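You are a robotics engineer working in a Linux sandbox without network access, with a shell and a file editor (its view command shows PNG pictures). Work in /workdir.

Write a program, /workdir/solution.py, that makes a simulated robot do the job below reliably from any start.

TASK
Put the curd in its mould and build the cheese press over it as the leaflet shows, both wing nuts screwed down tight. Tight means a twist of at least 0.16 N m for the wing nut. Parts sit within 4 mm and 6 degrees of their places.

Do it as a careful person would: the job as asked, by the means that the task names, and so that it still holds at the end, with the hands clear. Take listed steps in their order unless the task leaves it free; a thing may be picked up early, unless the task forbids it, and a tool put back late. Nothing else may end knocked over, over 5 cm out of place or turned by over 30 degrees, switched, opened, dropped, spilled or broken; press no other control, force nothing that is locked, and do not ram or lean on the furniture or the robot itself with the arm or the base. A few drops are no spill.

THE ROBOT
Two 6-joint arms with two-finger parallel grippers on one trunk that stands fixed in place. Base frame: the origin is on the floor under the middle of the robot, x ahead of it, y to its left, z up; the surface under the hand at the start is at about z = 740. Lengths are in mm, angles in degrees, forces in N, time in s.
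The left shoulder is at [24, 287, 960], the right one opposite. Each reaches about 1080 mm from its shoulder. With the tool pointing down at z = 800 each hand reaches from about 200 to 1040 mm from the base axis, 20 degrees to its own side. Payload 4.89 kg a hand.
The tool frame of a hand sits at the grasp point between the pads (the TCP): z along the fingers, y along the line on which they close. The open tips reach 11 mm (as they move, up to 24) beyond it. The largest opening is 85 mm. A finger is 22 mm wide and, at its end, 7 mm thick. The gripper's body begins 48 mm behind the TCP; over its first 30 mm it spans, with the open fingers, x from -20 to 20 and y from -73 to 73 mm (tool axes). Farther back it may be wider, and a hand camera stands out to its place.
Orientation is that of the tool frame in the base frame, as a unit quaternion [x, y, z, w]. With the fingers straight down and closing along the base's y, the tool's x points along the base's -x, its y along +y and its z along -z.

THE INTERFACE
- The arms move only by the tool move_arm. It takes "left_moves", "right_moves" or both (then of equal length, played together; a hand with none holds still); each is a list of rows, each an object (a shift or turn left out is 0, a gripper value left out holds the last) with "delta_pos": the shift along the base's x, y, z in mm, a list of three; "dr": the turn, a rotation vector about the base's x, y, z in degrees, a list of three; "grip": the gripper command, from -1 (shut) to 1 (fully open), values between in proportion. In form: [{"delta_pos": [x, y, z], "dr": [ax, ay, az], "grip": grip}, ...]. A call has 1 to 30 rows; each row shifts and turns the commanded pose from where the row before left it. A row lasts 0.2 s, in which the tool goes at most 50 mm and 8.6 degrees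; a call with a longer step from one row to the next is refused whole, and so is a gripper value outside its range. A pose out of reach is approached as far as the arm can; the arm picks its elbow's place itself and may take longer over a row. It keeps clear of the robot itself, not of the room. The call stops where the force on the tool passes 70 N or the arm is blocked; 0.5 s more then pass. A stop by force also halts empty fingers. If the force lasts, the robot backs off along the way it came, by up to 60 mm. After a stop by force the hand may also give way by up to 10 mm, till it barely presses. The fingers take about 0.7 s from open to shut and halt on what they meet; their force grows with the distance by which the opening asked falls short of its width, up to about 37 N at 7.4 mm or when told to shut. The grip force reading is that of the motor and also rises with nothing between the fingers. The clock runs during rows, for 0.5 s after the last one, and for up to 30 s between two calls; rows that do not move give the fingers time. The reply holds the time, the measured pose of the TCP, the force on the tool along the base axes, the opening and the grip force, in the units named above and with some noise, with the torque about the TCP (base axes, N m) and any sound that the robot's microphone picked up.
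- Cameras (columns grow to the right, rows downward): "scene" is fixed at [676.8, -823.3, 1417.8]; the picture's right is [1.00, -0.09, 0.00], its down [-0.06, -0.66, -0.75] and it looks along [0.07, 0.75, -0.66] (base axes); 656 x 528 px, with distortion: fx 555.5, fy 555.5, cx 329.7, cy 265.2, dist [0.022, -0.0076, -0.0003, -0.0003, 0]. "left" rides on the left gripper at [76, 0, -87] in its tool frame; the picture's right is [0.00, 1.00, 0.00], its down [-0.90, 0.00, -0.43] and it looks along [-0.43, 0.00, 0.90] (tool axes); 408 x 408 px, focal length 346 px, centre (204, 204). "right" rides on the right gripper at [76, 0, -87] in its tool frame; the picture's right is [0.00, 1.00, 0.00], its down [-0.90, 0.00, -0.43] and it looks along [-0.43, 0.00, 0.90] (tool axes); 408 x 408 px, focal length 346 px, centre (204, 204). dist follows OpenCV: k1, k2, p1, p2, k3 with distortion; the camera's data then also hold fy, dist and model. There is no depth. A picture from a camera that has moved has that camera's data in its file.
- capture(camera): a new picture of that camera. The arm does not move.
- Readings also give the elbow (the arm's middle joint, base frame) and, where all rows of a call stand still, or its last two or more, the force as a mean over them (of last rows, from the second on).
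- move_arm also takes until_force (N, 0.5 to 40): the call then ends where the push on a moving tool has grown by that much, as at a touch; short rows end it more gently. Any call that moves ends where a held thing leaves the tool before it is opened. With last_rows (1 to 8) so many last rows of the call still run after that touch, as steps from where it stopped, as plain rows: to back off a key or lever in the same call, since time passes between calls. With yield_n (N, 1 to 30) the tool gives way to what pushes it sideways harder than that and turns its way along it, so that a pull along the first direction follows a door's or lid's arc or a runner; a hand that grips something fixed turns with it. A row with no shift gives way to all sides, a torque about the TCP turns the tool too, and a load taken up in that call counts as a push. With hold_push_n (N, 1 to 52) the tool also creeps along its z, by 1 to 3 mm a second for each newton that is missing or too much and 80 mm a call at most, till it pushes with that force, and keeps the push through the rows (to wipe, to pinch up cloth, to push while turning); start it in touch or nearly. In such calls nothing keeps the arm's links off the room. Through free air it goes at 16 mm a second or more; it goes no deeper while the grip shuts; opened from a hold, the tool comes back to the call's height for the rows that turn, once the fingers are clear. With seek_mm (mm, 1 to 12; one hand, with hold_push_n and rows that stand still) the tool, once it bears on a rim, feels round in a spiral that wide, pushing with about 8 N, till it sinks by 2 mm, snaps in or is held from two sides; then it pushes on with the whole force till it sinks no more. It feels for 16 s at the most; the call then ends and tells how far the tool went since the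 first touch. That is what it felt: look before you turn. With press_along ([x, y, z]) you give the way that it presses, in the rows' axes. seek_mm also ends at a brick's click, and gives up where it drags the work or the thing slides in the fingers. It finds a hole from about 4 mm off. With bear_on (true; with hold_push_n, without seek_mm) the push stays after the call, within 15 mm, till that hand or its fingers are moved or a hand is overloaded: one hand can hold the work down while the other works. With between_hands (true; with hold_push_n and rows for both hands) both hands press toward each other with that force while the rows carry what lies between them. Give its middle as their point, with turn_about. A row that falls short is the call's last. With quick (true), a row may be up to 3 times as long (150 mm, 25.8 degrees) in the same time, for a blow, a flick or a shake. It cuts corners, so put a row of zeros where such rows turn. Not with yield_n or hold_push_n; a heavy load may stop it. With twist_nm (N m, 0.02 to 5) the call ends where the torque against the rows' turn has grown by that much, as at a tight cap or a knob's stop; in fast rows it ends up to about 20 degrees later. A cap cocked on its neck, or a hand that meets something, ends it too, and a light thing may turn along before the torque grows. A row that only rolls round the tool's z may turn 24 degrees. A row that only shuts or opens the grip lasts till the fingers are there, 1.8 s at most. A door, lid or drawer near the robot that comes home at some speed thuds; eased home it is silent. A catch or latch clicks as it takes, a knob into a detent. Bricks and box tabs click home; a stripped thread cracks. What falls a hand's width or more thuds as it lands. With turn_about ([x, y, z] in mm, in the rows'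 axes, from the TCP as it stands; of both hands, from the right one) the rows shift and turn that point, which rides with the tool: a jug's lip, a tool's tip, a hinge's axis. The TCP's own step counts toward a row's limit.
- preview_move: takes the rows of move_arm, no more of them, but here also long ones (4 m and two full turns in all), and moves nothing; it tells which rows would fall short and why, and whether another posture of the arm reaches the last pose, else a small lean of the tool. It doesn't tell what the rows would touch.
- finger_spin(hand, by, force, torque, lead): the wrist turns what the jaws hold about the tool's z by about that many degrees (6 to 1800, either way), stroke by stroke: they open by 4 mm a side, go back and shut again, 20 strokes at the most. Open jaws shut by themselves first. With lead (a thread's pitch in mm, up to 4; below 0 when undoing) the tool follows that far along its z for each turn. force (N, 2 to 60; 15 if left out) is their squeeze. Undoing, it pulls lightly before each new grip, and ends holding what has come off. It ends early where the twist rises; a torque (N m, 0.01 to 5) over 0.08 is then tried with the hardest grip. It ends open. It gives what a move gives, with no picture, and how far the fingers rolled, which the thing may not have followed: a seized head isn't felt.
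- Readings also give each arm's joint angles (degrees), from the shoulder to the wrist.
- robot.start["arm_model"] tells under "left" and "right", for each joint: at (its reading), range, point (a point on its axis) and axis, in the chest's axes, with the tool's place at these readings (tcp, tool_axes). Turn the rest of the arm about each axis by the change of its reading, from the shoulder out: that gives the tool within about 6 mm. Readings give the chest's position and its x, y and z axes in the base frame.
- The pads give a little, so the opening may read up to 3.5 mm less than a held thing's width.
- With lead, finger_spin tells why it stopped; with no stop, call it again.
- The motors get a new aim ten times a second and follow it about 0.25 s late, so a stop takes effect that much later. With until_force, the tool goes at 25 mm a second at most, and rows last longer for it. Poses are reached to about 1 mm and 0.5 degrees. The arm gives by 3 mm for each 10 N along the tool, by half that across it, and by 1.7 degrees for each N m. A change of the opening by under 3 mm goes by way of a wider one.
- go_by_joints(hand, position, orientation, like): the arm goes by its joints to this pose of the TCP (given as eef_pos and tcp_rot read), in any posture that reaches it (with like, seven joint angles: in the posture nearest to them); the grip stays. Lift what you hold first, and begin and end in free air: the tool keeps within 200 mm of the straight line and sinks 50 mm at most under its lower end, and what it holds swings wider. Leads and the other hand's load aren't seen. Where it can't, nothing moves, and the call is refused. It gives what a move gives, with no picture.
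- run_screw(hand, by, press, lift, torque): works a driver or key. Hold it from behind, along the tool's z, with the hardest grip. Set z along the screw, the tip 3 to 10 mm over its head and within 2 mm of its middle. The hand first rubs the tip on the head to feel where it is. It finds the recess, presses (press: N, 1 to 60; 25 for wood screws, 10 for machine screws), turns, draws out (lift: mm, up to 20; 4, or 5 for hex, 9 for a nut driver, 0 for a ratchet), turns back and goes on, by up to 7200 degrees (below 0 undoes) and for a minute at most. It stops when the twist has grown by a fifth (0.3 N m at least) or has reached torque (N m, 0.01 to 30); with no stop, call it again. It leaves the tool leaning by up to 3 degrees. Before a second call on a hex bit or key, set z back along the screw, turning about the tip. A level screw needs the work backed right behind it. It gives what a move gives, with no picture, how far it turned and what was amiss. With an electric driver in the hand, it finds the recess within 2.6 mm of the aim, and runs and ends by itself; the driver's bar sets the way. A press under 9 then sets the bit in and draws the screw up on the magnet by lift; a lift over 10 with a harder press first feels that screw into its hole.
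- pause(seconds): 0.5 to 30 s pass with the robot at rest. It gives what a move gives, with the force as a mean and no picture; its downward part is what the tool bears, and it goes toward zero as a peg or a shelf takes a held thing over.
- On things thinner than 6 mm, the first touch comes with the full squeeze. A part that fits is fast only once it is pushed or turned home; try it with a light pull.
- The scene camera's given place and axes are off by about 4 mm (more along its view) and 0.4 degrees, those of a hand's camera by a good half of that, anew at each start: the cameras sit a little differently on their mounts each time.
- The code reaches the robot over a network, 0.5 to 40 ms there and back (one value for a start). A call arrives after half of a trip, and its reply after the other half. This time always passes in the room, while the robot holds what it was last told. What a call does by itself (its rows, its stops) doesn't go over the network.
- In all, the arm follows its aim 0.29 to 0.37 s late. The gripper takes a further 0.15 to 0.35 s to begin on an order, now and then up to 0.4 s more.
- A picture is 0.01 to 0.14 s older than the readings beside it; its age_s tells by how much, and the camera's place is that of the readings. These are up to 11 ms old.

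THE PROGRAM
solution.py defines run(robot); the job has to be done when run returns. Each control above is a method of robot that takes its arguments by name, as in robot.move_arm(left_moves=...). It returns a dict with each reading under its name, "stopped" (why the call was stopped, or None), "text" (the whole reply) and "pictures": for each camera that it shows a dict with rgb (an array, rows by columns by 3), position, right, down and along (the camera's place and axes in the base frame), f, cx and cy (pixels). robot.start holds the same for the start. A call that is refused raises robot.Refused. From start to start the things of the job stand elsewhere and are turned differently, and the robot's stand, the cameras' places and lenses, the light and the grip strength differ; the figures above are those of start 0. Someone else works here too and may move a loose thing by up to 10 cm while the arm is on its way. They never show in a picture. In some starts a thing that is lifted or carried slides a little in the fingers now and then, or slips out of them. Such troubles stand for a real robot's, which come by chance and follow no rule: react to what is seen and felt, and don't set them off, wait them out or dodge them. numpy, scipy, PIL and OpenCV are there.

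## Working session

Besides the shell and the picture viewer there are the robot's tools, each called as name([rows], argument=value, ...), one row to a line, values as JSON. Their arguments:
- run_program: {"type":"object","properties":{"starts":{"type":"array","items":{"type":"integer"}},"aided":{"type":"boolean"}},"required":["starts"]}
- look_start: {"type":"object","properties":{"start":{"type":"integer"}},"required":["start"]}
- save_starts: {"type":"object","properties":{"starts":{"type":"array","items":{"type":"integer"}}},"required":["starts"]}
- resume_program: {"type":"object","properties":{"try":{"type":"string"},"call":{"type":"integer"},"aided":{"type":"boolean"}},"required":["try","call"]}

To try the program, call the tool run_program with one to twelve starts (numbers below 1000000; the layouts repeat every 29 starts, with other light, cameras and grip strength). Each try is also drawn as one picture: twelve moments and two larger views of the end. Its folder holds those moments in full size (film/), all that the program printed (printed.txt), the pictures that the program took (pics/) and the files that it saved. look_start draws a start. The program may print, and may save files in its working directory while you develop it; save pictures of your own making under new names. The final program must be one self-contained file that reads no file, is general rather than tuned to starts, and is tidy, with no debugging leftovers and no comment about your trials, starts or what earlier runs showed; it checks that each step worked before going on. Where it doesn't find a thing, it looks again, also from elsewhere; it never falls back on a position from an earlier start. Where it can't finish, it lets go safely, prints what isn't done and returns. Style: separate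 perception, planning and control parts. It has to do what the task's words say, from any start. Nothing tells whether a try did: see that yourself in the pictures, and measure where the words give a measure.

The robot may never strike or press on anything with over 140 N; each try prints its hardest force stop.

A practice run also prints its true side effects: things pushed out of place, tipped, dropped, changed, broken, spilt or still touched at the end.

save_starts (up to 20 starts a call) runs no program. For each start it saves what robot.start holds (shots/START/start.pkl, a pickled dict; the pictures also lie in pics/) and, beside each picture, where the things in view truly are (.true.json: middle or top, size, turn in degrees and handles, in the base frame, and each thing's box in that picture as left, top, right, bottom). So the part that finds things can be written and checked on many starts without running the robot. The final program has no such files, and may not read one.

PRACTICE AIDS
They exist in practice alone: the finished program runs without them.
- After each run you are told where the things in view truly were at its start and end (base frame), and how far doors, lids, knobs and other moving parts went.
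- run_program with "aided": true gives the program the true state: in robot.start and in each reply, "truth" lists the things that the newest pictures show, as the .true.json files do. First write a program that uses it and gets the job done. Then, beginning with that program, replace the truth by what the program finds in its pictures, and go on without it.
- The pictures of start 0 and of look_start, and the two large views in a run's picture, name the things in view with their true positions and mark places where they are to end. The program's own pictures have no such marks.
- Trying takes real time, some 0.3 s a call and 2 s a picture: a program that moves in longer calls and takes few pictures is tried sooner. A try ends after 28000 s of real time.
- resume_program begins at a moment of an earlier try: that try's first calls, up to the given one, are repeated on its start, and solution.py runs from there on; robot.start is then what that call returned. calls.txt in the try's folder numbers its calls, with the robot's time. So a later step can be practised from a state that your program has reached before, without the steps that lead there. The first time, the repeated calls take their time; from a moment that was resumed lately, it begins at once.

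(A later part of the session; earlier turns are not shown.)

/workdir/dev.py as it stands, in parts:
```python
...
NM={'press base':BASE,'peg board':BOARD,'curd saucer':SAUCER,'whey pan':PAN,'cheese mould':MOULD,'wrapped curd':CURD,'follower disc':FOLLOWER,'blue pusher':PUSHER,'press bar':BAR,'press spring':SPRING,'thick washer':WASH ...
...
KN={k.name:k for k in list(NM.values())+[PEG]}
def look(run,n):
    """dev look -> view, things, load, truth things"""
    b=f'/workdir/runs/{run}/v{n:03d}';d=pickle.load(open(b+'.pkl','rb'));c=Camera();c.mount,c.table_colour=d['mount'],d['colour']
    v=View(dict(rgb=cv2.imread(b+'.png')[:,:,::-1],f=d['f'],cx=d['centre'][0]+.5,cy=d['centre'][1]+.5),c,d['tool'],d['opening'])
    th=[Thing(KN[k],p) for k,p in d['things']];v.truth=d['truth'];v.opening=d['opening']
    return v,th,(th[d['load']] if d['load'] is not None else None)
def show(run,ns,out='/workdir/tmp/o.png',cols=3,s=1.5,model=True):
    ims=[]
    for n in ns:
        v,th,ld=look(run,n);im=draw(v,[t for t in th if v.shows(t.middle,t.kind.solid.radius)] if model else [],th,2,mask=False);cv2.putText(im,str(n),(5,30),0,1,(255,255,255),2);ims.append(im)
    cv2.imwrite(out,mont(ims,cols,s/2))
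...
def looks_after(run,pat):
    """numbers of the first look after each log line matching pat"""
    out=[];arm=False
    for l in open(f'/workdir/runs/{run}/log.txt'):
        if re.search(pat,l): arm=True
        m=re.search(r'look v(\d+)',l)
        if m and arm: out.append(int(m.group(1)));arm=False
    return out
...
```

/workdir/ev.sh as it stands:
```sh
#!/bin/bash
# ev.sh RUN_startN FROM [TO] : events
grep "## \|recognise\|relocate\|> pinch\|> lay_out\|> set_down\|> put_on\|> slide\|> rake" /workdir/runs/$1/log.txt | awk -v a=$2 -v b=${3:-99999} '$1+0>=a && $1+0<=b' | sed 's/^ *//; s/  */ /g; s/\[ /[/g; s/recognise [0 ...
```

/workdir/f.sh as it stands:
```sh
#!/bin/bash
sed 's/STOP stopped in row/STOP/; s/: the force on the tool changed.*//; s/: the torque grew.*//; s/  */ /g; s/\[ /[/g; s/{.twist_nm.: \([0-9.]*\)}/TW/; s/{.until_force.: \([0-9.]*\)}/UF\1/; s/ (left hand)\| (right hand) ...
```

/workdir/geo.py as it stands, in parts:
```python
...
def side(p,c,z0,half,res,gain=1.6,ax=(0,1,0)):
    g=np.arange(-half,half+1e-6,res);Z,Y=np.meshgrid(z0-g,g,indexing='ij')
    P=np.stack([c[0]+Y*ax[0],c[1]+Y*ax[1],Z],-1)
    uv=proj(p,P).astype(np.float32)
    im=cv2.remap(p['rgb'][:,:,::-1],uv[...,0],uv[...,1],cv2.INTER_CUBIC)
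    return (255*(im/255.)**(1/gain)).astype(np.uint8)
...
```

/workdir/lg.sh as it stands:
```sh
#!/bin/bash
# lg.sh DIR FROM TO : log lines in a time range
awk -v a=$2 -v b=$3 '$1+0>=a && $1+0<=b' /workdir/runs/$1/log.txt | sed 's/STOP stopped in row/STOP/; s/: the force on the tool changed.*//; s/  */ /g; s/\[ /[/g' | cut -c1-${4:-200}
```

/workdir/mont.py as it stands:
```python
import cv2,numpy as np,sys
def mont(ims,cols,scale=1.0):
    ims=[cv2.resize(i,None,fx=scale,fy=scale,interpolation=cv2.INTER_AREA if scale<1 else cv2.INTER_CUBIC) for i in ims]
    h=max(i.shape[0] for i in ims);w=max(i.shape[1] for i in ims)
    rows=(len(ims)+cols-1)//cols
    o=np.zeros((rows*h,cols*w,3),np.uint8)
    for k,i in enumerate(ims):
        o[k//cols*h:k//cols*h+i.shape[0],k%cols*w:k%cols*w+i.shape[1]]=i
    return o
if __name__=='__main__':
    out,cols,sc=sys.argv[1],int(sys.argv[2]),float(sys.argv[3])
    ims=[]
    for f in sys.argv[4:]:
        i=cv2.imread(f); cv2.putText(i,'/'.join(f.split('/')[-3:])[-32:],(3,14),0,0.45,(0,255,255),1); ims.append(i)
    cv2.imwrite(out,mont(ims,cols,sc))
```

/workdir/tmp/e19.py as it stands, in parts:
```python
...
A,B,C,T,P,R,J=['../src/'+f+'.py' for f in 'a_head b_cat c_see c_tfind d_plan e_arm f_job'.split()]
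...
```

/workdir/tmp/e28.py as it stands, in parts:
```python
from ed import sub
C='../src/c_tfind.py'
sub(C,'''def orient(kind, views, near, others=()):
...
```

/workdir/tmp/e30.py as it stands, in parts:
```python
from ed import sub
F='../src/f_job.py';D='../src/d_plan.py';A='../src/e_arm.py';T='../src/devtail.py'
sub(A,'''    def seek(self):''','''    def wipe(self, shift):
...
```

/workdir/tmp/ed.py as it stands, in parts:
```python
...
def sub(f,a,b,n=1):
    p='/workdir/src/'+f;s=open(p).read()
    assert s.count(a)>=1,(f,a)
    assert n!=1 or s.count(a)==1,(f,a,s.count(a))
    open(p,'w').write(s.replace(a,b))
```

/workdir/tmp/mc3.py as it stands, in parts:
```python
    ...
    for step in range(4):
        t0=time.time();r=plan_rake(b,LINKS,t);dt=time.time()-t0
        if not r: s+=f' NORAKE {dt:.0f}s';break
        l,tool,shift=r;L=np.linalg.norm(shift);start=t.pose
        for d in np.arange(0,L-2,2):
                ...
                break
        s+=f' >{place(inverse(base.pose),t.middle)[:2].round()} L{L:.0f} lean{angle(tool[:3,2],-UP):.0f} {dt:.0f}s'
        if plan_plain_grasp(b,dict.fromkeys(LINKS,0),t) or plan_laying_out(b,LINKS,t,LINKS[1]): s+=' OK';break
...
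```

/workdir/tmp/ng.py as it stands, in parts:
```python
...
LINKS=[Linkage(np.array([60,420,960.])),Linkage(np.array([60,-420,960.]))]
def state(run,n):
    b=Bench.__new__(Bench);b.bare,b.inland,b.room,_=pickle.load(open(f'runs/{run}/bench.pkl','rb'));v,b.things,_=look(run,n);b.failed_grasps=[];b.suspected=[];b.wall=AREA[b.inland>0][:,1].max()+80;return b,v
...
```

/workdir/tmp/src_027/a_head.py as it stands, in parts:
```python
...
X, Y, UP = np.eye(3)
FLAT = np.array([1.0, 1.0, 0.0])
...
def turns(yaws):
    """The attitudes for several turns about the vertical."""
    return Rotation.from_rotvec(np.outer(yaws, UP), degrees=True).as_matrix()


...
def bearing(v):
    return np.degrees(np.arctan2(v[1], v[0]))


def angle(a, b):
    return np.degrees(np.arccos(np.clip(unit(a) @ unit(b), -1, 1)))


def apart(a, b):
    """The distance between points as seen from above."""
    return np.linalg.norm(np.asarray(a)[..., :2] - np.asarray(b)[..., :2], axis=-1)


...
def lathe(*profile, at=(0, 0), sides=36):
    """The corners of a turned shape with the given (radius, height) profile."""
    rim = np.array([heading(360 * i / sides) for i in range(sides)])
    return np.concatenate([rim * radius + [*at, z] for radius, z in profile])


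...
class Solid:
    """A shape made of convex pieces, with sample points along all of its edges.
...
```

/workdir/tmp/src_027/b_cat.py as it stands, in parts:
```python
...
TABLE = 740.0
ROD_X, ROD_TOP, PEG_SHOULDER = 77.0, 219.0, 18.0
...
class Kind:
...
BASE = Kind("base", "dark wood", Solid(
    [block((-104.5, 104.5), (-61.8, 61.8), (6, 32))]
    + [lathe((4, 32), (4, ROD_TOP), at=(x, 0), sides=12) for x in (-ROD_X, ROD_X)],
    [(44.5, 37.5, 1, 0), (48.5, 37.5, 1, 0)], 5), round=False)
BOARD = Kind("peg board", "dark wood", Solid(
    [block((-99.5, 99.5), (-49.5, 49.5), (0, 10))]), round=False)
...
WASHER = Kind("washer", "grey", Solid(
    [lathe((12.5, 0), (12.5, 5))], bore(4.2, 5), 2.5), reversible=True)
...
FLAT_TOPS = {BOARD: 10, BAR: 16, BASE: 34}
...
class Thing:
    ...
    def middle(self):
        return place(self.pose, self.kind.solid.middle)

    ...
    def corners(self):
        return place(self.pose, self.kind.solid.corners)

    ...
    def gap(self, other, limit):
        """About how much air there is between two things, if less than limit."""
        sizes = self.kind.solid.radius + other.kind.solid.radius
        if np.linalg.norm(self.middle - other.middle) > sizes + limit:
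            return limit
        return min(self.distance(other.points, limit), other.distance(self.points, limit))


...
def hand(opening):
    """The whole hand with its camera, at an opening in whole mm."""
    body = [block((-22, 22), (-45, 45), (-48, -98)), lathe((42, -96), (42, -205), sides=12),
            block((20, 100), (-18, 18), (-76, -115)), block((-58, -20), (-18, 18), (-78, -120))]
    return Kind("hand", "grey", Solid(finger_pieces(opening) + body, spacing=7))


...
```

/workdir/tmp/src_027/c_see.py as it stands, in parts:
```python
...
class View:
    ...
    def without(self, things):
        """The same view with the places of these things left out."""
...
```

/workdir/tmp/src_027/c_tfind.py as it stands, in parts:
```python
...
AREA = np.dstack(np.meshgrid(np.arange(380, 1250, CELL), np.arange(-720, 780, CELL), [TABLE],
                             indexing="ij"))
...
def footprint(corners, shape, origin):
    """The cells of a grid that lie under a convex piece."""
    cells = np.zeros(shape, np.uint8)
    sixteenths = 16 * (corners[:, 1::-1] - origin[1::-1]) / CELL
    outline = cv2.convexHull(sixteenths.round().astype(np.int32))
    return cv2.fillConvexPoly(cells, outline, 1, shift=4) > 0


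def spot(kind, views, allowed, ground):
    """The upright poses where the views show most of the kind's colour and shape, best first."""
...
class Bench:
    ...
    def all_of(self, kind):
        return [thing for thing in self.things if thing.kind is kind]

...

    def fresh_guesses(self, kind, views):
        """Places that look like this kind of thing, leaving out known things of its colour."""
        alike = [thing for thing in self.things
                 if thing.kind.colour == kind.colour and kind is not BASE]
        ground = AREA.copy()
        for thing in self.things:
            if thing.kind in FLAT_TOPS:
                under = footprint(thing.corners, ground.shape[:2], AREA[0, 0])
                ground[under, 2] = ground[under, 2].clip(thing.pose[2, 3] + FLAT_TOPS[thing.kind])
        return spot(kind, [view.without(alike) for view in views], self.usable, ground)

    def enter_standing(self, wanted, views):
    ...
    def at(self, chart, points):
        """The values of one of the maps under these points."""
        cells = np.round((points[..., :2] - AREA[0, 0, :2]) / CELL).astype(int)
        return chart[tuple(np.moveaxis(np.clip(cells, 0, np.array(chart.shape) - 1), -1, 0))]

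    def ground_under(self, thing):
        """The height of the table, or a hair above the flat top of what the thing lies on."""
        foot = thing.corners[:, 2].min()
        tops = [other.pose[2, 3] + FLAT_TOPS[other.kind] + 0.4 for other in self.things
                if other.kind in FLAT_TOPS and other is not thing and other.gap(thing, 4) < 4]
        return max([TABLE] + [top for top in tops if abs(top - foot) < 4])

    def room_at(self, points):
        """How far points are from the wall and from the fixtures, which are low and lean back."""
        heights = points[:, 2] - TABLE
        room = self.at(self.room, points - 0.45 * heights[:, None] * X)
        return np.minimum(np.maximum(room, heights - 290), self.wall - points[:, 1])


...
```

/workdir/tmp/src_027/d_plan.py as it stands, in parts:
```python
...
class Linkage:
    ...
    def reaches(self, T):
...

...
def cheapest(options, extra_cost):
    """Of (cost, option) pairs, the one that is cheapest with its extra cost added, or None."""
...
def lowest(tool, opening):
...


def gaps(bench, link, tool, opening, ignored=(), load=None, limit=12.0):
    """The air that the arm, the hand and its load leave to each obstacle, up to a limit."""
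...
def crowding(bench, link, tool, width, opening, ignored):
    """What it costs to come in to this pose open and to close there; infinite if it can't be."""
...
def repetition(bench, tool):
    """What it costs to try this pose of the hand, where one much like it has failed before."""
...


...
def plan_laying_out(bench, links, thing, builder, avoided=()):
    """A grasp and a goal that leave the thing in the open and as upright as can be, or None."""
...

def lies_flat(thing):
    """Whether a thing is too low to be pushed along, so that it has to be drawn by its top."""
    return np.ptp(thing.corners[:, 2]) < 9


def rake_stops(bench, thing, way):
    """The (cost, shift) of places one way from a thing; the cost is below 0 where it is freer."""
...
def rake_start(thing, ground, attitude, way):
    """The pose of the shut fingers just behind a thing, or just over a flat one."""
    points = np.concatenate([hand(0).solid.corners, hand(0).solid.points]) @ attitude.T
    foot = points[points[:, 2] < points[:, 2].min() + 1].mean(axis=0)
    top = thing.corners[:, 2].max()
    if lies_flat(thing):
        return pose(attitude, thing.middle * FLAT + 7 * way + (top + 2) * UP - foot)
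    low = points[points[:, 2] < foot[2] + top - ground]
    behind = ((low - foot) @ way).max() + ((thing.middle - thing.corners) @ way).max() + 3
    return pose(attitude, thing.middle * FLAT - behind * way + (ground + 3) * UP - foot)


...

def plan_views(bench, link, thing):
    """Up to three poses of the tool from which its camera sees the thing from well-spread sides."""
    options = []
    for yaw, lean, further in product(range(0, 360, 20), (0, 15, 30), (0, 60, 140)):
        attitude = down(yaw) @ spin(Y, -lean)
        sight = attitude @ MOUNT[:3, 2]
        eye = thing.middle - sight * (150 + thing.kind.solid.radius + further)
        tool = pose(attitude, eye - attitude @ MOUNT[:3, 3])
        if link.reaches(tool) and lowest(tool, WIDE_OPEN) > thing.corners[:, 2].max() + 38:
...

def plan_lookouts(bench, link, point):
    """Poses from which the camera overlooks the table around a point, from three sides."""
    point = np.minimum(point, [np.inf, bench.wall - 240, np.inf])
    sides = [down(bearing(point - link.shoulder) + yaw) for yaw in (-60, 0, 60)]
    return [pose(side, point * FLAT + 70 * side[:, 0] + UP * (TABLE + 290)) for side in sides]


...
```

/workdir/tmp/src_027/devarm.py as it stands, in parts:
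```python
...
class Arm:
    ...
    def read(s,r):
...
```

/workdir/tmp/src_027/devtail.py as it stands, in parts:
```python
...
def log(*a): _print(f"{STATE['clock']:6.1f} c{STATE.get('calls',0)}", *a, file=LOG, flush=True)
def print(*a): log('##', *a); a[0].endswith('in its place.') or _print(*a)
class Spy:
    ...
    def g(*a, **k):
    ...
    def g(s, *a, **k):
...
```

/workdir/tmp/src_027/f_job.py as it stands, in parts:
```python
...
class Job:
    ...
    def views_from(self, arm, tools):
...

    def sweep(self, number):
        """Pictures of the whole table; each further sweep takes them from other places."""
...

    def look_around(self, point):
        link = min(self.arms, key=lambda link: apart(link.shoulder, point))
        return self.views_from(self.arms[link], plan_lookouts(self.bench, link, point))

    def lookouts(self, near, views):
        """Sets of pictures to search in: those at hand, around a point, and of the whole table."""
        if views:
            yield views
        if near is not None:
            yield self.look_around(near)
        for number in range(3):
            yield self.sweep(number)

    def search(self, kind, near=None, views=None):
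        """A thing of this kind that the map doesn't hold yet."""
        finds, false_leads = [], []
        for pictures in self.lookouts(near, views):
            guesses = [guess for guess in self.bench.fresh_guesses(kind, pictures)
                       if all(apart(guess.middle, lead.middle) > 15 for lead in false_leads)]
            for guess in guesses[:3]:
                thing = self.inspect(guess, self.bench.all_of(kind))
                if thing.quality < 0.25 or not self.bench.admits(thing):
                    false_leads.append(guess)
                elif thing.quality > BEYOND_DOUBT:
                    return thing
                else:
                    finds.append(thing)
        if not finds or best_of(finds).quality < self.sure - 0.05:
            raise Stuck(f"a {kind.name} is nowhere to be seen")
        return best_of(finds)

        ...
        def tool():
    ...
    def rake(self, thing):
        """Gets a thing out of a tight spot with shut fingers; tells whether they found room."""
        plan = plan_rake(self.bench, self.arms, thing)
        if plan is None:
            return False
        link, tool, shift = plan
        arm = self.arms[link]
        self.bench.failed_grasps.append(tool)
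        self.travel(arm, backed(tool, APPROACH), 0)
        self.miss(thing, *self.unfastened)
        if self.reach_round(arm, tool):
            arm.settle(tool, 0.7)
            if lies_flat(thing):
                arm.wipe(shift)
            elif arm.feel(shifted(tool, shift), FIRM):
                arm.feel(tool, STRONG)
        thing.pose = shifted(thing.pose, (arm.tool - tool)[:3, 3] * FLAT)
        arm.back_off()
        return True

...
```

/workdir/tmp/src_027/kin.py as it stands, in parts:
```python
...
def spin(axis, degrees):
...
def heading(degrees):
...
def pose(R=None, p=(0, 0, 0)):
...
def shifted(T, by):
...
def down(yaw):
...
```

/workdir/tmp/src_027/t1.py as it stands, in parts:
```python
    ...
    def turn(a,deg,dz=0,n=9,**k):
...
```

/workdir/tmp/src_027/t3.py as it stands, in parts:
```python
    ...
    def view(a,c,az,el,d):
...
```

```bash
cd /workdir && grep -H "## DROP\|> rake" runs/027_start*/log.txt | sed 's/runs.027_start//; s/.log.txt//; s/  */ /g' | cut -c1-100; ./ev.sh 027_start228 700 1400
```

```text
227: 487.8 c288 ## DROP spring near [ 54.1 -50. ] from 150
227: 766.3 c444 ## DROP washer near [-60.4 -48.2] from 200
227:1055.8 c603 ## DROP washer near [ 99.8 -54.6] from 140
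227:1383.9 c778 ## DROP wing nut near [ 60.6 -46.1] from 200
228: 500.2 c284 ## DROP spring near [53.7 59.6] from 150
228: 763.4 c436 ## DROP washer near [-67.4 -47.4] from 200
228: 922.2 c523 > rake washer
229: 682.9 c356 ## DROP spring near [ 88.2 -44. ] from 160
229: 938.7 c488 ## DROP washer near [ 73.9 -59.3] from 150
229:1276.8 c654 ## DROP washer near [-70.6 -61.2] from 150
229:1455.2 c741 ## DROP wing nut near [-50.1 -46.6] from 200
229:1773.2 c890 ## DROP wing nut near [ 91.9 -50.2] from 190
230: 585.6 c325 ## DROP spring near [-96.9 40.5] from 160
230: 994.1 c556 ## DROP washer near [-79.9 38. ] from 210
231: 765.8 c414 ## DROP spring near [-97.2 -57.5] from 150
231:1097.2 c595 ## DROP washer near [-96.4 -39.6] from 200
231:1381.2 c749 ## DROP wing nut near [98.4 54. ] from 150
231:1629.1 c882 ## DROP wing nut near [-52. -56.7] from 170
232: 518.7 c297 ## DROP spring near [ 66.2 -43.3] from 150
232: 790.2 c430 ## DROP washer near [-63.2 -45. ] from 170
232:1098.9 c582 ## DROP washer near [-68.6 -48. ] from 160
232:1398.2 c731 ## DROP wing nut near [-83.9 -49. ] from 160
730.6 c421 ## The washer is in its place.
730.6 c421 > pinch washer w25/44 lean0
763.4 c436 ## DROP washer near [-67.4 -47.4] from 200
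766.4 c437 ## The washer has slipped from the fingers.
798.7 c458 rec washer q0.01 [1090.9 355.1 742.5] z740.0 tilt0.0 yaw-60.0 | err[242.9 339.1 -33.5] foot774.0 tilt0 yaw6.0
812.7 c467 rec washer q0.43 [966.4 287.1 753.9] z753.7 tilt85.0 yaw-175.6 | err[118.4 271.1 -22.1] foot774.0 tilt0 yaw6.0
837.1 c478 rec washer q0.19 [1074.2 -123.2 742.5] z740.0 tilt0.0 yaw92.1 | err[226.2 -139.2 -33.5] foot774.0 tilt0 yaw6.0
903.1 c514 rec washer q0.26 [740.3 130.2 954.6] z954.0 tilt77.4 yaw119.5 | err[-69.7 142.2 8.6] foot944.0 tilt0 yaw-31.0
922.2 c523 rec washer q0.81 [847.8 15.7 776.5] z774.0 tilt0.0 yaw-41.1 | err[-0.2 -0.3 0.5] foot774.0 tilt0 yaw6.0
922.2 c523 > lay_out washer
922.2 c523 > rake washer
1002.5 c552 rec washer q0.22 [1024.8 305.3 763.9] z762.1 tilt43.5 yaw-31.7 | err[160.8 331.3 11.9] foot737.0 tilt90 yaw21.0
1024.3 c562 rec washer q0.23 [1121.5 -124.9 742.5] z740.0 tilt0.0 yaw95.2 | err[257.5 -98.9 -9.5] foot737.0 tilt90 yaw21.0
1047.6 c572 rec washer q0.41 [965.9 285.4 754. ] z753.9 tilt88.6 yaw-177.9 | err[101.9 311.4 2. ] foot737.0 tilt90 yaw21.0
1107.9 c607 rec washer q0.23 [755. 132.5 776.5] z774.0 tilt0.0 yaw68.6 | err[-109. 158.5 24.5] foot737.0 tilt90 yaw21.0
1132.3 c617 rec washer q0.10 [664.6 -145.8 760.5] z758.0 tilt0.0 yaw161.8 | err[-199.4 -119.8 8.5] foot737.0 tilt90 yaw21.0
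1154.4 c627 rec washer q0.20 [763.3 759.4 742.5] z740.0 tilt0.0 yaw-95.8 | err[-100.7 785.4 -9.5] foot737.0 tilt90 yaw21.0
1217.2 c663 rec washer q0.21 [1082.4 322.9 767.7] z765.5 tilt30.0 yaw138.6 | err[218.4 348.9 15.7] foot737.0 tilt90 yaw21.0
1231.8 c672 rec washer q0.21 [1062.9 309.8 760.8] z758.7 tilt31.6 yaw-0.7 | err[198.9 335.8 8.8] foot737.0 tilt90 yaw21.0
1251.0 c681 rec washer q0.24 [748.3 124.9 776.5] z774.0 tilt0.0 yaw39.4 | err[-115.7 150.9 24.5] foot737.0 tilt90 yaw21.0
1306.8 c715 rec washer q0.32 [1100.5 -133.6 751.3] z751.0 tilt83.0 yaw136.6 | err[236.5 -107.6 -0.7] foot737.0 tilt90 yaw21.0
1326.0 c724 rec washer q0.13 [589. -317.6 750.6] z750.5 tilt88.9 yaw-0.2 | err[-275. -291.6 -1.4] foot737.0 tilt90 yaw21.0
1342.3 c733 rec washer q0.14 [1060.6 -123.4 742.5] z740.0 tilt0.0 yaw2.5 | err[196.6 -97.4 -9.5] foot737.0 tilt90 yaw21.0
1342.3 c733 ## The job has to stop: a washer is nowhere to be seen.
1349.8 c734 ## Not done: fitting a washer, fitting a wing nut, fitting a wing nut, tightening a wing nut, tightening a wing nut.
```

```bash
cd /workdir && export OMP_NUM_THREADS=1 OPENBLAS_NUM_THREADS=1; ./lg.sh 027_start228 922 990 | ./f.sh 170; ./lg.sh 027_start228 763 790 | grep "look v" | cut -c1-60; python3 - <<'E'
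exec(open('dev.py').read())
run='027_start228'
a=looks_after(run,'## DROP washer')[0];b=looks_after(run,'> rake')[0]
show(run,[a,a+1,a+2,b,b+1,b+2],s=1.4,model=False)
v,th,_=look(run,b);print([(u['name'],u['centre'],u['tilt'],u['yaw']) for u in v.truth if 'washer' in u['name'] or 'base' in u['name']])
E
```

```text
 922.2 c523 look v108 [769.1 -51.1 941.9] F[0.1 0.5 0.4] M[0.0, 0.0, -0.03]
 922.2 c523 recognise 1.4s washer q0.81 [847.8 15.7 776.5] z774.0 tilt0.0 yaw-41.1 | err[-0.2 -0.3 0.5] foot774.0 tilt0 yaw6.0
 922.2 c523 > straighten
 922.2 c523 > fill washer
 922.2 c523 > lay_out washer
 922.2 c523 > rake washer
 944.6 c524 l n30 d[-319.1 531.1 128.1] a42.4 -> [449.1 481.9 1070.2] F[-0.5 -1.4 -0.2] M[0.03, 0.03, 0.01] w85.2 g0.1 
 945.4 c525 l n1 d[0. 0. 0.] -> [449.2 481.9 1070.1] F[-0.3 -0.1 0. ] M[-0.01, -0.01, 0.04] w85.2 g0.1 
 953.1 c526 r n30 d[399.2 443.7 -110. ] a52.0 -> [848.2 -35.3 961.2] F[-0.7 -0.2 -0.4] M[-0.01, -0.04, 0.0] w0.0 g32.2 
 954.6 c527 r n4 d[0. 0. -133.3] -> [848.1 -36.2 828.3] F[0.5 -0.3 0.5] M[-0.02, 0.0, 0.01] w0.0 g32.3 
 955.4 c528 r n1 d[1.1 -0.3 0.5] a0.2 -> [850. -36.3 828.1] F[0.6 -0.4 -0.8] M[0.03, 0.01, -0.01] w0.0 g32.5 
 958.2 c529 r n11 d[-0.4 33.6 -25.6] a0.3 UF5 -> [851.3 -2.8 803.1] F[-0.2 -0.2 0.4] M[0.0, 0.03, 0.04] w0.0 g32.3 
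 959.0 c530 r n1 d[-1.2 1.2 -1.3] a0.2 -> [849.4 -1.8 802.1] F[0.5 -0.4 0.2] M[-0.02, 0.03, 0.02] w0.0 g31.6 
 959.8 c531 r n1 d[0.2 0.5 -0.6] a0.2 -> [849.5 -1.7 800.9] F[0.1 -0.1 0.6] M[-0.01, 0.01, -0.01] w0.0 g32.3 
 965.4 c532 r n25 d[25.9 -96.6 0. ] {'hold_push_n': 5} -> [874.2 -64.7 774.7] F[-0.4 0.5 -0.5] M[0.0, -0.01, -0.03] w0.0 g32.0 
 966.9 c533 r n4 d[0.1 -35.4 27.8] -> [873.1 -100.8 803.3] F[-0.1 0.9 -0.2] M[-0.02, -0.01, -0.01] w0.0 g31.7 
 966.9 c533 > search washer 
 972.0 c534 r n17 d[-57.8 93.5 226.7] a62.3 -> [817.8 -6.9 1029.2] F[0.8 0. -0.1] M[0.02, -0.04, -0.02] w85.2 g0.1 
 973.0 c536 look v109 [817.8 -7.2 1029.4] F[-1.2 0.1 -0.2] M[0.0, 0.0, -0.05]
 976.0 c537 r n12 d[-9.1 -69.8 0.6] a60.4 -> [808. -76.6 1031.2] F[-0.3 0.9 0.1] M[0.0, 0.04, -0.01] w85.2 g0.0 
 977.0 c539 look v110 [808. -76.5 1031.1] F[0.2 0.1 0.8] M[0.05, 0.0, 0.01]
 980.0 c540 r n12 d[57.8 -41.1 -1.1] a59.9 -> [864.6 -116.7 1029.6] F[-0.4 -0.4 0.1] M[-0.01, 0.02, -0.01] w85.2 g0.1 
 981.0 c542 look v111 [864.6 -116.6 1029.7] F[-0.1 -0.2 -0.8] M[0.01, -0.02, -0.03]
 981.0 c542 > inspect washer 
 986.6 c543 r n24 d[-414.6 -363.4 40.3] a84.6 -> [451.1 -480.2 1070.2] F[0.7 0.2 -0.3] M[0.0, -0.01, -0.02] w85.2 g0.1 
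 776.3 c443 look v083 [843.8 85.4 1031.3] F[0.6 -0.5 0.3] M[
 780.3 c446 look v084 [786.5 48. 1029.2] F[0.4 0.7 0.6] M[-0
 784.4 c449 look v085 [787.8 -22.5 1030. ] F[-0.3 -0.1 -0.3]
[('press base', [779.0, 59.0, 850.0], 0, 113.0), ('thick washer', [810.0, -12.0, 946.0], 0, -31.0), ('thick washer', [864.0, -26.0, 752.0], 90, 21.0)]
```

View /workdir/tmp/o.png

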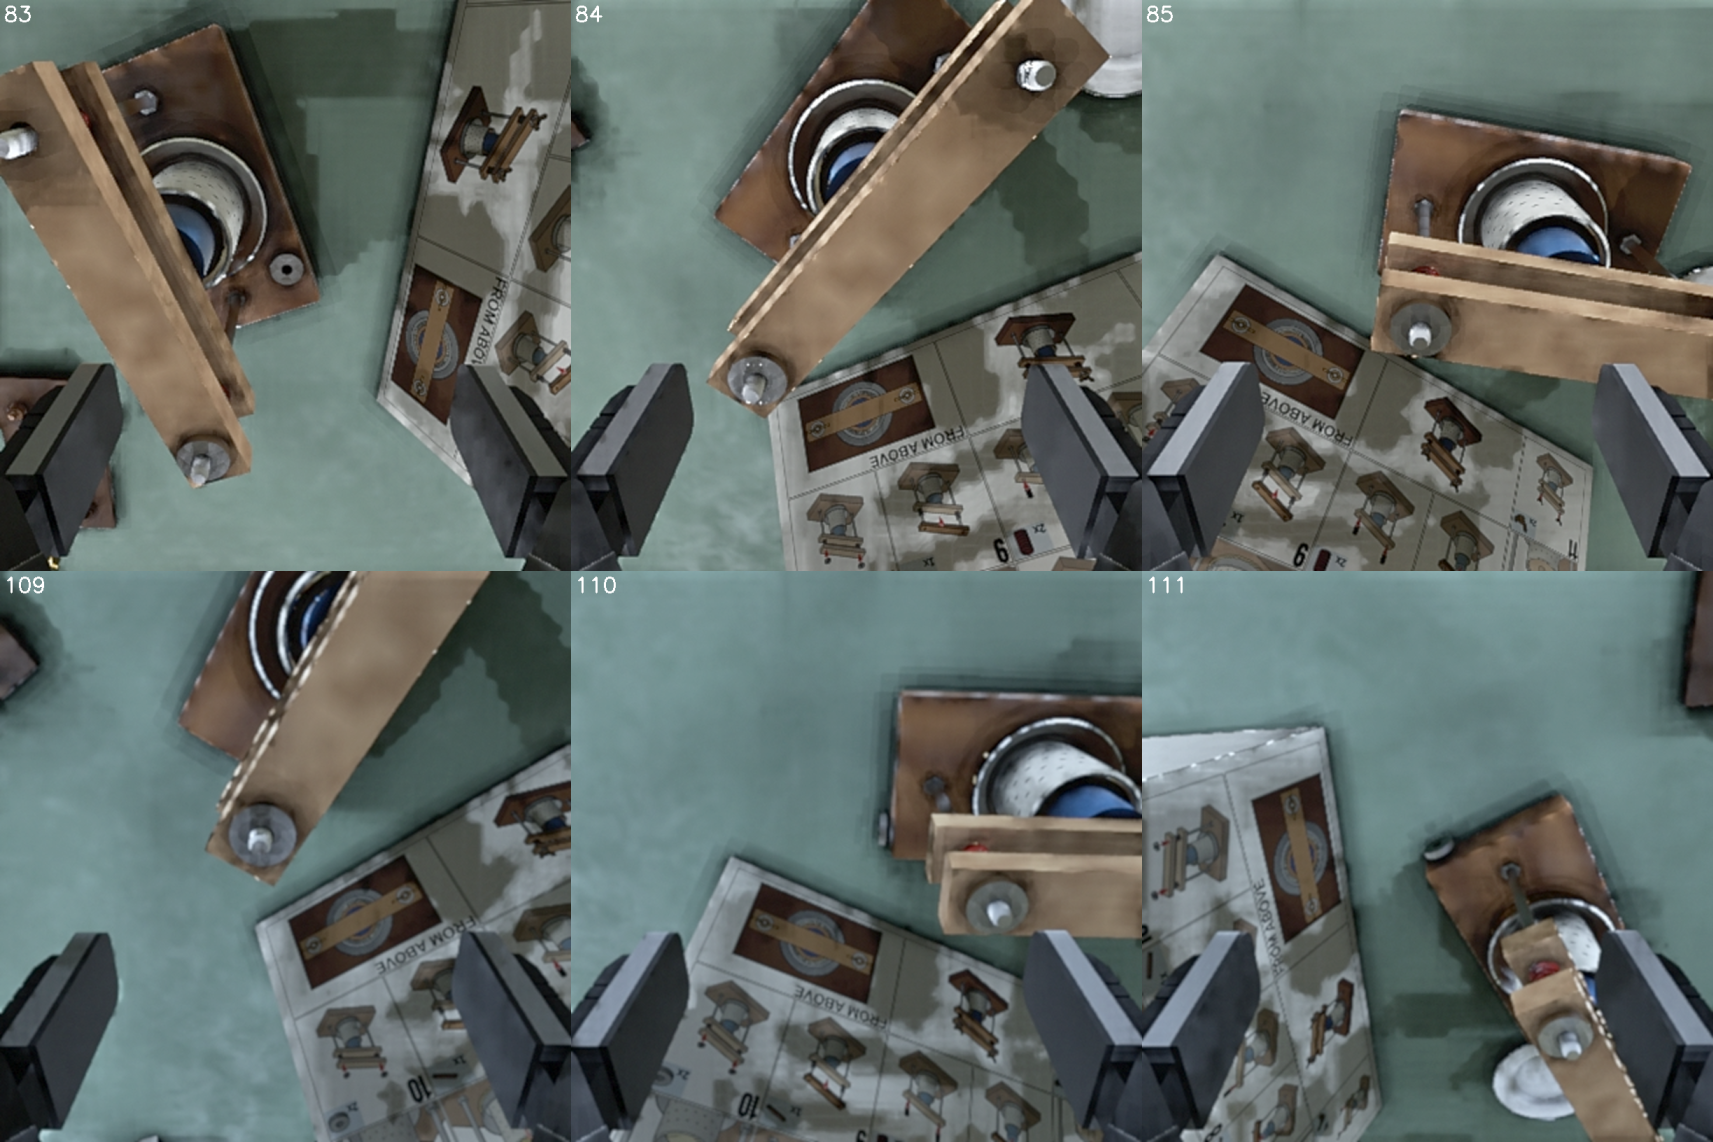

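```bash
cd /workdir && cat > tmp/sr.py <<'E'
"""rank of the true thing among the guesses of recorded look-arounds: sr.py NAME part nparts"""
import sys;A=sys.argv[1:];__name__='x';exec(open('tmp/ng.py').read())
def events():
    for f in sorted(glob.glob('runs/02[1-9]_start*/log.txt')+glob.glob('runs/03?_start*/log.txt')):
        run=f.split('/')[1];L=open(f).read().split('\n')
        for i,l in enumerate(L):
            m=re.search(r'> search ([a-z ]+?) *$',l)
            if not m or float(l.split()[0])<5: continue
            ns=[]
            for x in L[i+1:]:
                if '> inspect' in x or '> sweep' in x or '> search' in x: break
                k=re.search(r'look v(\d+)',x)
                if k: ns.append(int(k.group(1)))
            if len(ns)==3: yield run,KN[m.group(1)],ns
def load(run,K,ns):
    b,_=state(run,ns[0]);V=[look(run,n)[0] for n in ns]
    T=[np.array(u['centre']) for v in V for u in v.truth if NM.get(u['name']) is K]
    T=[c for c in T if all(np.linalg.norm(c-t.middle)>12 for t in b.all_of(K))]
    near=V[1].tool[:3,3]-70*V[1].tool[:3,0]
    return b,V,near,(min(T,key=lambda c:apart(c,near)) if T else None)
if A:
  out={}
  for j,(run,K,ns) in enumerate(events()):
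    if j%int(A[2])!=int(A[1]): continue
    b,V,near,true=load(run,K,ns)
    if true is None: continue
    G=b.fresh_guesses(K,V) if A[0]=='old' else b.fresh_guesses(K,V,near)
    hit=[i for i,g in enumerate(G) if apart(g.middle,true)<20+K.solid.radius/2 and abs(g.middle[2]-true[2])<15+K.solid.radius/2]
    out[run,ns[0]]=(K.name,hit[0] if hit else 99,round(float(G[hit[0]].quality),2) if hit else 0,round(float(apart(true,near))),true)
  pickle.dump(out,open(f'tmp/sr_{A[0]}_{A[1]}.pkl','wb'))
E
cat > tmp/src.py <<'E'
import pickle,glob,sys,numpy as np
R=[{k:v for f in glob.glob(f'tmp/sr_{n}_*.pkl') for k,v in pickle.load(open(f,'rb')).items()} for n in sys.argv[1:]]
for n,r in zip(sys.argv[1:],R):
    k=np.array([v[1] for v in r.values()]);print(n,len(k),'first',(k==0).sum(),'top3',(k<3).sum(),'none',(k==99).sum())
for key in sorted(R[-1]):
    if R[-1][key][1]>0 and (R[-1][key][1]>2 or R[-1][key][1]>R[0][key][1]): print(key[0][:3],key[0][9:],key[1],R[-1][key][0],[r[key][1:3] for r in R],R[-1][key][3],R[-1][key][4])
E
export OMP_NUM_THREADS=1 OPENBLAS_NUM_THREADS=1; (timeout 500 python3 tmp/sr.py old 0 2 & timeout 500 python3 tmp/sr.py old 1 2; wait); python3 tmp/src.py old
```

```text
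old 238 first 203 top3 220 none 9
021 100 56 mould [(99, 0)] 754 [ 24. 544.  37.]
021 105 105 washer [(99, 0)] 319 [861. 133. 742.]
021 105 121 washer [(99, 0)] 326 [861. 133. 742.]
021 105 139 washer [(99, 0)] 334 [861. 133. 742.]
021 105 145 washer [(3, 0.27)] 14 [861. 133. 742.]
024 202 144 washer [(99, 0)] 257 [784. -35. 776.]
025 204 125 bar [(99, 0)] 702 [ 27. 191.  54.]
025 209 91 pusher [(99, 0)] 547 [238. 140.  23.]
025 213 90 pusher [(99, 0)] 419 [386. 162.  18.]
025 218 128 washer [(4, 0.29)] 94 [ 745. -178.  776.]
026 208 166 bar [(38, 0.09)] 2 [692. -71. 936.]
026 214 50 mould [(7, 0.16)] 5 [723. -63. 815.]
027 227 87 washer [(3, 0.37)] 1 [ 719. -135.  776.]
027 228 83 washer [(8, 0.23)] 1 [848.  16. 776.]
027 228 109 washer [(7, 0.13)] 23 [864. -26. 752.]
027 229 105 washer [(99, 0)] 0 [771.  41. 776.]
027 232 81 washer [(7, 0.16)] 1 [ 779. -109.  776.]
027 232 116 washer [(4, 0.15)] 1 [ 780. -115.  776.]
```

```bash
cd /workdir/tmp && cat > e31.py <<'E'
from ed import sub
F='../src/f_job.py';D='../src/d_plan.py';C='../src/c_tfind.py';B='../src/b_cat.py'
sub(B,'''BOARD = Kind(''','''ROD = Kind("rod with its foot", "grey", Solid(
    [lathe((7, 34), (7, 41), sides=12), lathe((3, 41), (3, ROD_TOP), sides=12)]))
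BOARD = Kind(''')
sub(C,'''    def fresh_guesses(self, kind, views):
        """Places that look like this kind of thing, leaving out known things of its colour."""
        alike = [thing for thing in self.things
                 if thing.kind.colour == kind.colour and kind is not BASE]
        ground = AREA.copy()
        for thing in self.things:
            if thing.kind in FLAT_TOPS:
                under = footprint(thing.corners, ground.shape[:2], AREA[0, 0])
                ground[under, 2] = ground[under, 2].clip(thing.pose[2, 3] + FLAT_TOPS[thing.kind])
        return spot(kind, [view.without(alike) for view in views], self.usable, ground)
''','''    def ground(self, ceiling):
        """The points of the map, raised onto those flat tops that are lower than a ceiling."""
        ground = AREA.copy()
        for thing in self.things:
            top = thing.pose[2, 3] + FLAT_TOPS.get(thing.kind, np.inf)
            if top < ceiling:
                under = footprint(thing.corners, ground.shape[:2], AREA[0, 0])
                ground[under, 2] = ground[under, 2].clip(top)
        return ground

    def fresh_guesses(self, kind, views, near=None):
        """Places that look like this kind of thing, down below and up on the press, the likeliest
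        first. Known things of its colour are left out of the views, as is what hides the ground."""
        rods = [Thing(ROD, base.pose @ pose(position=(x, 0, 0)))
                for base in self.all_of(BASE) for x in (-ROD_X, ROD_X)]
        alike = [thing for thing in self.things + rods
                 if thing.kind.colour == kind.colour and kind is not BASE]
        overhead = [thing for thing in self.things if thing.pose[2, 3] > TABLE + 36]
        low, high = self.ground(TABLE + 60), self.ground(np.inf)
        guesses = spot(kind, [view.without(alike + overhead) for view in views], self.usable, low)
        guesses += spot(kind, [view.without(alike) for view in views], (high > low)[..., 2], high)
        return sorted(guesses, key=lambda guess: -guess.quality / (
            1 if near is None else 1 + min(1, apart(guess.middle, near) / 250) ** 2))
''')
sub(F,"self.bench.fresh_guesses(kind, pictures)","self.bench.fresh_guesses(kind, pictures, near)")
E
python3 e31.py; cd ..; export OMP_NUM_THREADS=1 OPENBLAS_NUM_THREADS=1; (timeout 500 python3 tmp/sr.py new 0 2 & timeout 500 python3 tmp/sr.py new 1 2; wait); python3 tmp/src.py old new
```

```text
old 238 first 203 top3 220 none 9
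new 238 first 226 top3 228 none 8
021 100 56 mould [(99, 0), (99, 0)] 754 [ 24. 544.  37.]
021 105 105 washer [(99, 0), (99, 0)] 319 [861. 133. 742.]
021 105 121 washer [(99, 0), (99, 0)] 326 [861. 133. 742.]
021 105 139 washer [(99, 0), (99, 0)] 334 [861. 133. 742.]
024 202 144 washer [(99, 0), (99, 0)] 257 [784. -35. 776.]
025 204 125 bar [(99, 0), (99, 0)] 702 [ 27. 191.  54.]
025 209 91 pusher [(99, 0), (99, 0)] 547 [238. 140.  23.]
025 213 90 pusher [(99, 0), (99, 0)] 419 [386. 162.  18.]
026 208 166 bar [(38, 0.09), (15, 0.1)] 2 [692. -71. 936.]
026 214 50 mould [(7, 0.16), (3, 0.17)] 5 [723. -63. 815.]
```

```bash
cd /workdir/tmp && cat > e32.py <<'E'
from ed import sub
import re
F='../src/f_job.py';D='../src/d_plan.py';C='../src/c_tfind.py';B='../src/b_cat.py'
sub(C,'''        return sorted(guesses, key=lambda guess: -guess.quality / (''','''        guesses += [replace(thing, quality=0.15) for thing in self.suspected]
        return sorted(guesses, key=lambda guess: -guess.quality / (''')
sub(D,'''def plan_lookouts(bench, link, point):
    """Poses from which the camera overlooks the table around a point, from three sides."""
    point = np.minimum(point, [np.inf, bench.wall - 240, np.inf])
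    sides = [down(bearing(point - link.shoulder) + yaw) for yaw in (-60, 0, 60)]
    return [pose(side, point * FLAT + 70 * side[:, 0] + UP * (TABLE + 290)) for side in sides]
''','''def plan_lookouts(bench, link, point, facing):
    """Poses from which the camera overlooks the table around a point, facing out (0) or back."""
    point = np.minimum(point, [np.inf, bench.wall - 240, np.inf])
    sides = [down(bearing(point - link.shoulder) + facing + yaw) for yaw in (-60, 0, 60)]
    tools = [pose(side, point * FLAT + 70 * side[:, 0] + UP * (TABLE + 290)) for side in sides]
    return [tool for tool in map(link.drawn_in, tools) if link.reaches(tool)]
''')
sub(F,'''    def look_around(self, point):
        link = min(self.arms, key=lambda link: apart(link.shoulder, point))
        return self.views_from(self.arms[link], plan_lookouts(self.bench, link, point))

    def lookouts(self, near, views):
        """Sets of pictures to search in: those at hand, around a point, and of the whole table."""
        if views:
            yield views
        if near is not None:
            yield self.look_around(near)
        for number in range(3):
            yield self.sweep(number)
''','''    def look_around(self, point, facing=0):
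        link = min(self.arms, key=lambda link: apart(link.shoulder, point))
        return self.views_from(self.arms[link], plan_lookouts(self.bench, link, point, facing))

    def lookouts(self, near, views):
        """Sets of pictures to search in: those at hand, then by turns around a point or the base
        and of the whole table."""
        yield views
        bases = [base.middle for base in self.bench.all_of(BASE)]
        for number, points in enumerate([[] if near is None else [near], bases, []]):
            for point, facing in product(points, (0, 180)):
                yield self.look_around(point, facing)
            yield self.sweep(number)
''')
sub(F,"for pictures in self.lookouts(near, views):","for pictures in filter(None, self.lookouts(near, views)):")
s=open(D).read();i=s.index('def lies_flat');j=s.index('def plan_views')
s=s[:i]+'''def rake_stops(bench, thing, way, drop):
    """The (cost, shift) of places one way from a thing, short of where it would fall by more than
    drop; the cost is below 0 where it lies freer."""
    def air(there):
        rim = min(bench.at(bench.inland, there.corners).min(), bench.room_at(there.corners).min())
        found = [there.gap(other, 45) for other in bench.things if other is not thing]
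        return np.array(found + [min(rim - 15, 45)])

    before, foot = air(thing), bench.ground_under(thing)
    heights = bench.ground(foot + 1)[..., 2]
    for length in range(10, 140, 10):
        there = Thing(thing.kind, shifted(thing.pose, length * way))
        after, fall = air(there), foot - bench.at(heights, there.middle + 4 * way)
        if any(after < before.clip(max=0) - 2) or fall > drop:
            return
        yield np.sum(before - after) / 4 + length / 40 + 1, length * way


def rake_starts(thing, ground, attitude, way):
    """The (cost, pose) of the shut fingers just behind a thing that is high enough to be pushed,
    and just over it, to draw it by its top."""
    points = np.concatenate([hand(0).solid.corners, hand(0).solid.points]) @ attitude.T
    points -= (foot := points[points[:, 2] < points[:, 2].min() + 1].mean(axis=0))
    height, under = thing.corners[:, 2].max() - ground, thing.middle * FLAT + ground * UP - foot
    behind = (points[points[:, 2] < height] @ way).max()
    behind += ((thing.middle - thing.corners) @ way).max() + 3
    if height > 9:
        yield 0, pose(attitude, under - behind * way + 3 * UP)
    yield 6, pose(attitude, under + 8 * way + (height + 2) * UP)


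def plan_rake(bench, links, thing, drop):
    """The arm, the start and the shift that best rake a thing out of a tight spot, or None."""
    attitudes = [down(yaw) for yaw in range(0, 360, 30)]
    attitudes += [down(yaw) @ spin(heading(side), lean) for yaw, side, lean
                  in product(range(0, 360, 30), range(0, 360, 90), (18, 36, 52))]
    options, ground = [], bench.ground_under(thing)
    for way in map(heading, range(0, 360, 15)):
        stops = list(rake_stops(bench, thing, way, drop))
        least = min([0] + [cost for cost, _ in stops])
        for attitude in attitudes if least < 0 else []:
            for (cost, tool), link in product(rake_starts(thing, ground, attitude, way), links):
                cost += least + angle(attitude[:, 2], -UP) / 15
                options.append((cost, (link, tool, stops, least)))

    def best_stop(link, tool, stops):
        passed = []
        for cost, shift in stops:
            if gaps(bench, link, shifted(tool, shift), 0, [thing], limit=1).min() < 0.8:
                break
            passed += [(cost, shift)] * bool(cost < 0)
        return cheapest(passed, lambda shift: crowding(
            bench, link, shifted(tool, shift), 0, 0, [thing]) / 5)

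    def extra_cost(option):
        link, tool, stops, least = option
        cost = crowding(bench, link, tool, 0, 0, []) / 2 + repetition(bench, tool)
        stop = np.isfinite(cost) and best_stop(link, tool, stops)
        return cost + stop[0] - least if stop else np.inf

    best = cheapest(options, extra_cost)
    return best and (*best[1][:2], best_stop(*best[1][:3])[1])


'''+s[j:]
s=s.replace('''    points -= (foot := points[points[:, 2] < points[:, 2].min() + 1].mean(axis=0))
    height, under = thing.corners[:, 2].max() - ground, thing.middle * FLAT + ground * UP - foot
    behind = (points[points[:, 2] < height] @ way).max()
''','''    foot = points[points[:, 2] < points[:, 2].min() + 1].mean(axis=0)
    height, under = thing.corners[:, 2].max() - ground, thing.middle * FLAT + ground * UP - foot
    behind = ((points[points[:, 2] < foot[2] + max(height, 1)] - foot) @ way).max()
''')
open(D,'w').write(s)
sub(F,'''        plan = plan_rake(self.bench, self.arms, thing)
''','''        plan = (plan_rake(self.bench, self.arms, thing, 4)
                or plan_rake(self.bench, self.arms, thing, np.inf))
''')
sub(F,"            if lies_flat(thing):\n","            if lowest(tool, 0) > thing.corners[:, 2].max():\n")
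E
python3 e32.py; cd ..; sed -i 's/r=plan_rake(b,LINKS,t);/r=plan_rake(b,LINKS,t,4) or plan_rake(b,LINKS,t,np.inf);/; s/ lean{angle(tool\[:3,2\],-UP):.0f}/ lean{angle(tool[:3,2],-UP):.0f}{"T"*top}/; s/l,tool,shift=r;/l,tool,shift=r;top=int(lowest(tool,0)>t.corners[:,2].max());/' tmp/mc3.py; export OMP_NUM_THREADS=1 OPENBLAS_NUM_THREADS=1; (timeout 570 python3 tmp/mc3.py 0 > tmp/m0.txt &  timeout 570 python3 tmp/mc3.py 1 > tmp/m1.txt; wait); cat tmp/m0.txt tmp/m1.txt | sort -n | sed 's/  */ /g'
```

```text
2 washer 0 base [ 41. -50.] >[ 97. -57.] L60 lean36T 3s OK
5 washer 0 table [-50. -67.] NORAKE 24s
8 spring 90 table [122. -19.] >[181. 9.] L70 lean18T 18s OK
20 spring 90 base [ 47. -59.] >[101. -5.] L80 lean36 6s OK
21 washer 0 table [123. -39.] >[158. -47.] L40 lean18T 28s OK
25 spring 90 base [-77. -16.] >[-98. -45.] L40 lean52T 13s OK
26 wing nut 90 base [-70. 21.] >[-99. 59.] L50 lean36T 9s OK
28 washer 0 table [102. -15.] NORAKE 25s
31 wing nut 118 base [ 58. -59.] >[ 99. -39.] L50 lean18 3s >[ 83. -78.] L110 lean36 8s >[ 79. -134.] L60 lean0T 19s OK
34 washer 0 base [-27. 54.] >[-43. 59.] L20 lean36T 6s OK
35 washer 0 table [123. 34.] >[144. 117.] L90 lean36T 9s OK
36 washer 0 base [-84. -24.] >[-100. -46.] L30 lean52T 9s OK
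37 washer 0 table [-92. -60.] NORAKE 30s
39 wing nut 118 table [ 86. -92.] >[ -28. -147.] L130 lean18 7s OK
40 spring 90 base [-64. 16.] >[-97. 50.] L50 lean36T 12s OK
43 spring 90 base [-69. 38.] >[-102. -10.] L60 lean52 12s OK
46 washer 0 table [-116. -36.] >[-158. -54.] L50 lean36T 15s OK
55 washer 0 base [ 64. -23.] >[ 96. -56.] L50 lean52T 8s OK
58 washer 0 table [-107. 35.] NORAKE 16s
61 washer 0 table [120. -19.] >[162. 89.] L120 lean36T 8s OK
62 spring 90 base [-70. -15.] >[-93. -55.] L50 lean36T 11s OK
64 washer 0 table [-11. -62.] NORAKE 35s
65 washer 0 table [47. 61.] NORAKE 37s
67 washer 0 base [ 39. -51.] >[ 95. -55.] L60 lean36T 5s OK
71 wing nut 90 base [ 82. -17.] >[ 96. -50.] L40 lean52T 12s >[131. -43.] L120 lean18 4s OK
72 wing nut 0 base [61. -8.] >[ 67. -23.] L20 lean52 6s >[ 93. -33.] L30 lean52T 13s OK
75 washer 0 table [-44. -61.] NORAKE 19s
76 washer 0 table [99. 65.] NORAKE 20s
77 wing nut 118 table [ 63. -86.] >[ 34. -136.] L60 lean0T 15s OK
78 wing nut 118 base [65. 51.] >[94. 29.] L40 lean18 7s OK
79 washer 0 table [-38. 65.] NORAKE 28s
81 washer 0 base [63. 16.] >[83. 32.] L30 lean36T 11s OK
82 spring 90 table [-101. -87.] >[-167. -82.] L70 lean18 8s OK
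85 spring 90 table [ 19. -74.] >[ 16. -120.] L50 lean36T 21s OK
96 washer 0 table [133. 13.] >[161. 20.] L30 lean18T 11s OK
101 wing nut 90 table [-8. 78.] >[-16. 134.] L60 lean0T 53s OK
102 washer 0 table [ 68. -69.] >[ 62. -115.] L50 lean0T 11s OK
104 washer 0 base [ 44. -42.] >[ 87. -59.] L50 lean36T 4s OK
105 washer 0 table [ 7. 66.] NORAKE 27s
106 wing nut 90 base [-77. 31.] >[-97. 14.] L30 lean52 14s >[-102. -1.] L20 lean52 5s >[-104. -27.] L30 lean52 5s >[-131. -39.] L20 lean52 2s OK
111 wing nut 90 base [ 62. -59.] >[ 96. -46.] L40 lean18 9s OK
115 spring 90 base [26. 59.] >[97. 10.] L90 lean52 8s OK
120 spring 90 base [-89. 11.] >[-98. -2.] L20 lean52 6s OK
```

```bash
cd /workdir/tmp && cat > e33.py <<'E'
from ed import sub
D='../src/d_plan.py'
sub(D,'''    yield 6, pose(attitude, under + 8 * way + (height + 2) * UP)
''','''    ahead = max(7, ((thing.corners[thing.corners[:, 2] > ground + height - 1.5]
                     - thing.middle) @ way).max() - 2)
    yield 6, pose(attitude, under + ahead * way + (height + 2) * UP)
''')
sub(D,'''    for way in map(heading, range(0, 360, 15)):
        stops = list(rake_stops(bench, thing, way, drop))
        least = min([0] + [cost for cost, _ in stops])
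        for attitude in attitudes if least < 0 else []:
''','''    for turn in turns(range(0, 360, 15)):
        way = turn[:, 0]
        stops = list(rake_stops(bench, thing, way, drop))
        least = min([0] + [cost for cost, _ in stops])
        for attitude in turn @ attitudes if least < 0 else []:
''')
E
python3 e33.py; cd ..; export OMP_NUM_THREADS=1 OPENBLAS_NUM_THREADS=1; C="5 28 37 58 64 65 75 76 79 105 85 2"; (timeout 570 python3 tmp/mc3.py 0 $C > tmp/m0.txt &  timeout 570 python3 tmp/mc3.py 1 $C > tmp/m1.txt; wait); cat tmp/m0.txt tmp/m1.txt | sort -n | sed 's/  */ /g'
cat > tmp/n3.py <<'E'
exec(open('tmp/ng.py').read().split("if __name__")[0])
run='027_start228';b,v=state(run,109)
t=Thing(WASHER,pose(spin(UP,113)@spin(Y,90)),.8);t.pose=shifted(t.pose,np.array([864,-26,752.5])-t.middle);print(t.gap(b.all_of(BASE)[0],9));b.things.append(t)
t0=time.time();p=plan_laying_out(b,LINKS,t,LINKS[1]);print(p and (p[0].width,angle((p[0].start@p[0].hold)[:3,2],-UP)),time.time()-t0)
r=plan_rake(b,LINKS,t,4);print(r and (r[1][:3,3],r[1][:3,2],r[2],lowest(r[1],0)),time.time()-t0)
E
python3 tmp/n3.py
```

```text
2 washer 0 base [ 41. -50.] >[ 97. -57.] L60 lean36T 4s OK
5 washer 0 table [-50. -67.] >[ -64. -121.] L60 lean36T 13s OK
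28 washer 0 table [102. -15.] NORAKE 30s
37 washer 0 table [-92. -60.] NORAKE 33s
58 washer 0 table [-107. 35.] >[-233. 44.] L130 lean18T 9s OK
64 washer 0 table [-11. -62.] NORAKE 41s
65 washer 0 table [47. 61.] NORAKE 50s
75 washer 0 table [-44. -61.] NORAKE 24s
76 washer 0 table [99. 65.] >[ 97. 123.] L60 lean18T 13s OK
79 washer 0 table [-38. 65.] >[-37. 151.] L90 lean36T 9s OK
85 spring 90 table [ 19. -74.] >[ 16. -120.] L50 lean36T 31s OK
105 washer 0 table [ 7. 66.] >[ 6. 122.] L60 lean36T 10s OK
4.320242944607969
(25, np.float64(10.000000000000012)) 3.999086856842041
(array([867.98, -40.86, 790.45]), array([-0.15,  0.57, -0.81]), array([ 12.94, -48.3 ,   0.  ]), np.float64(767.0)) 18.790335178375244
```

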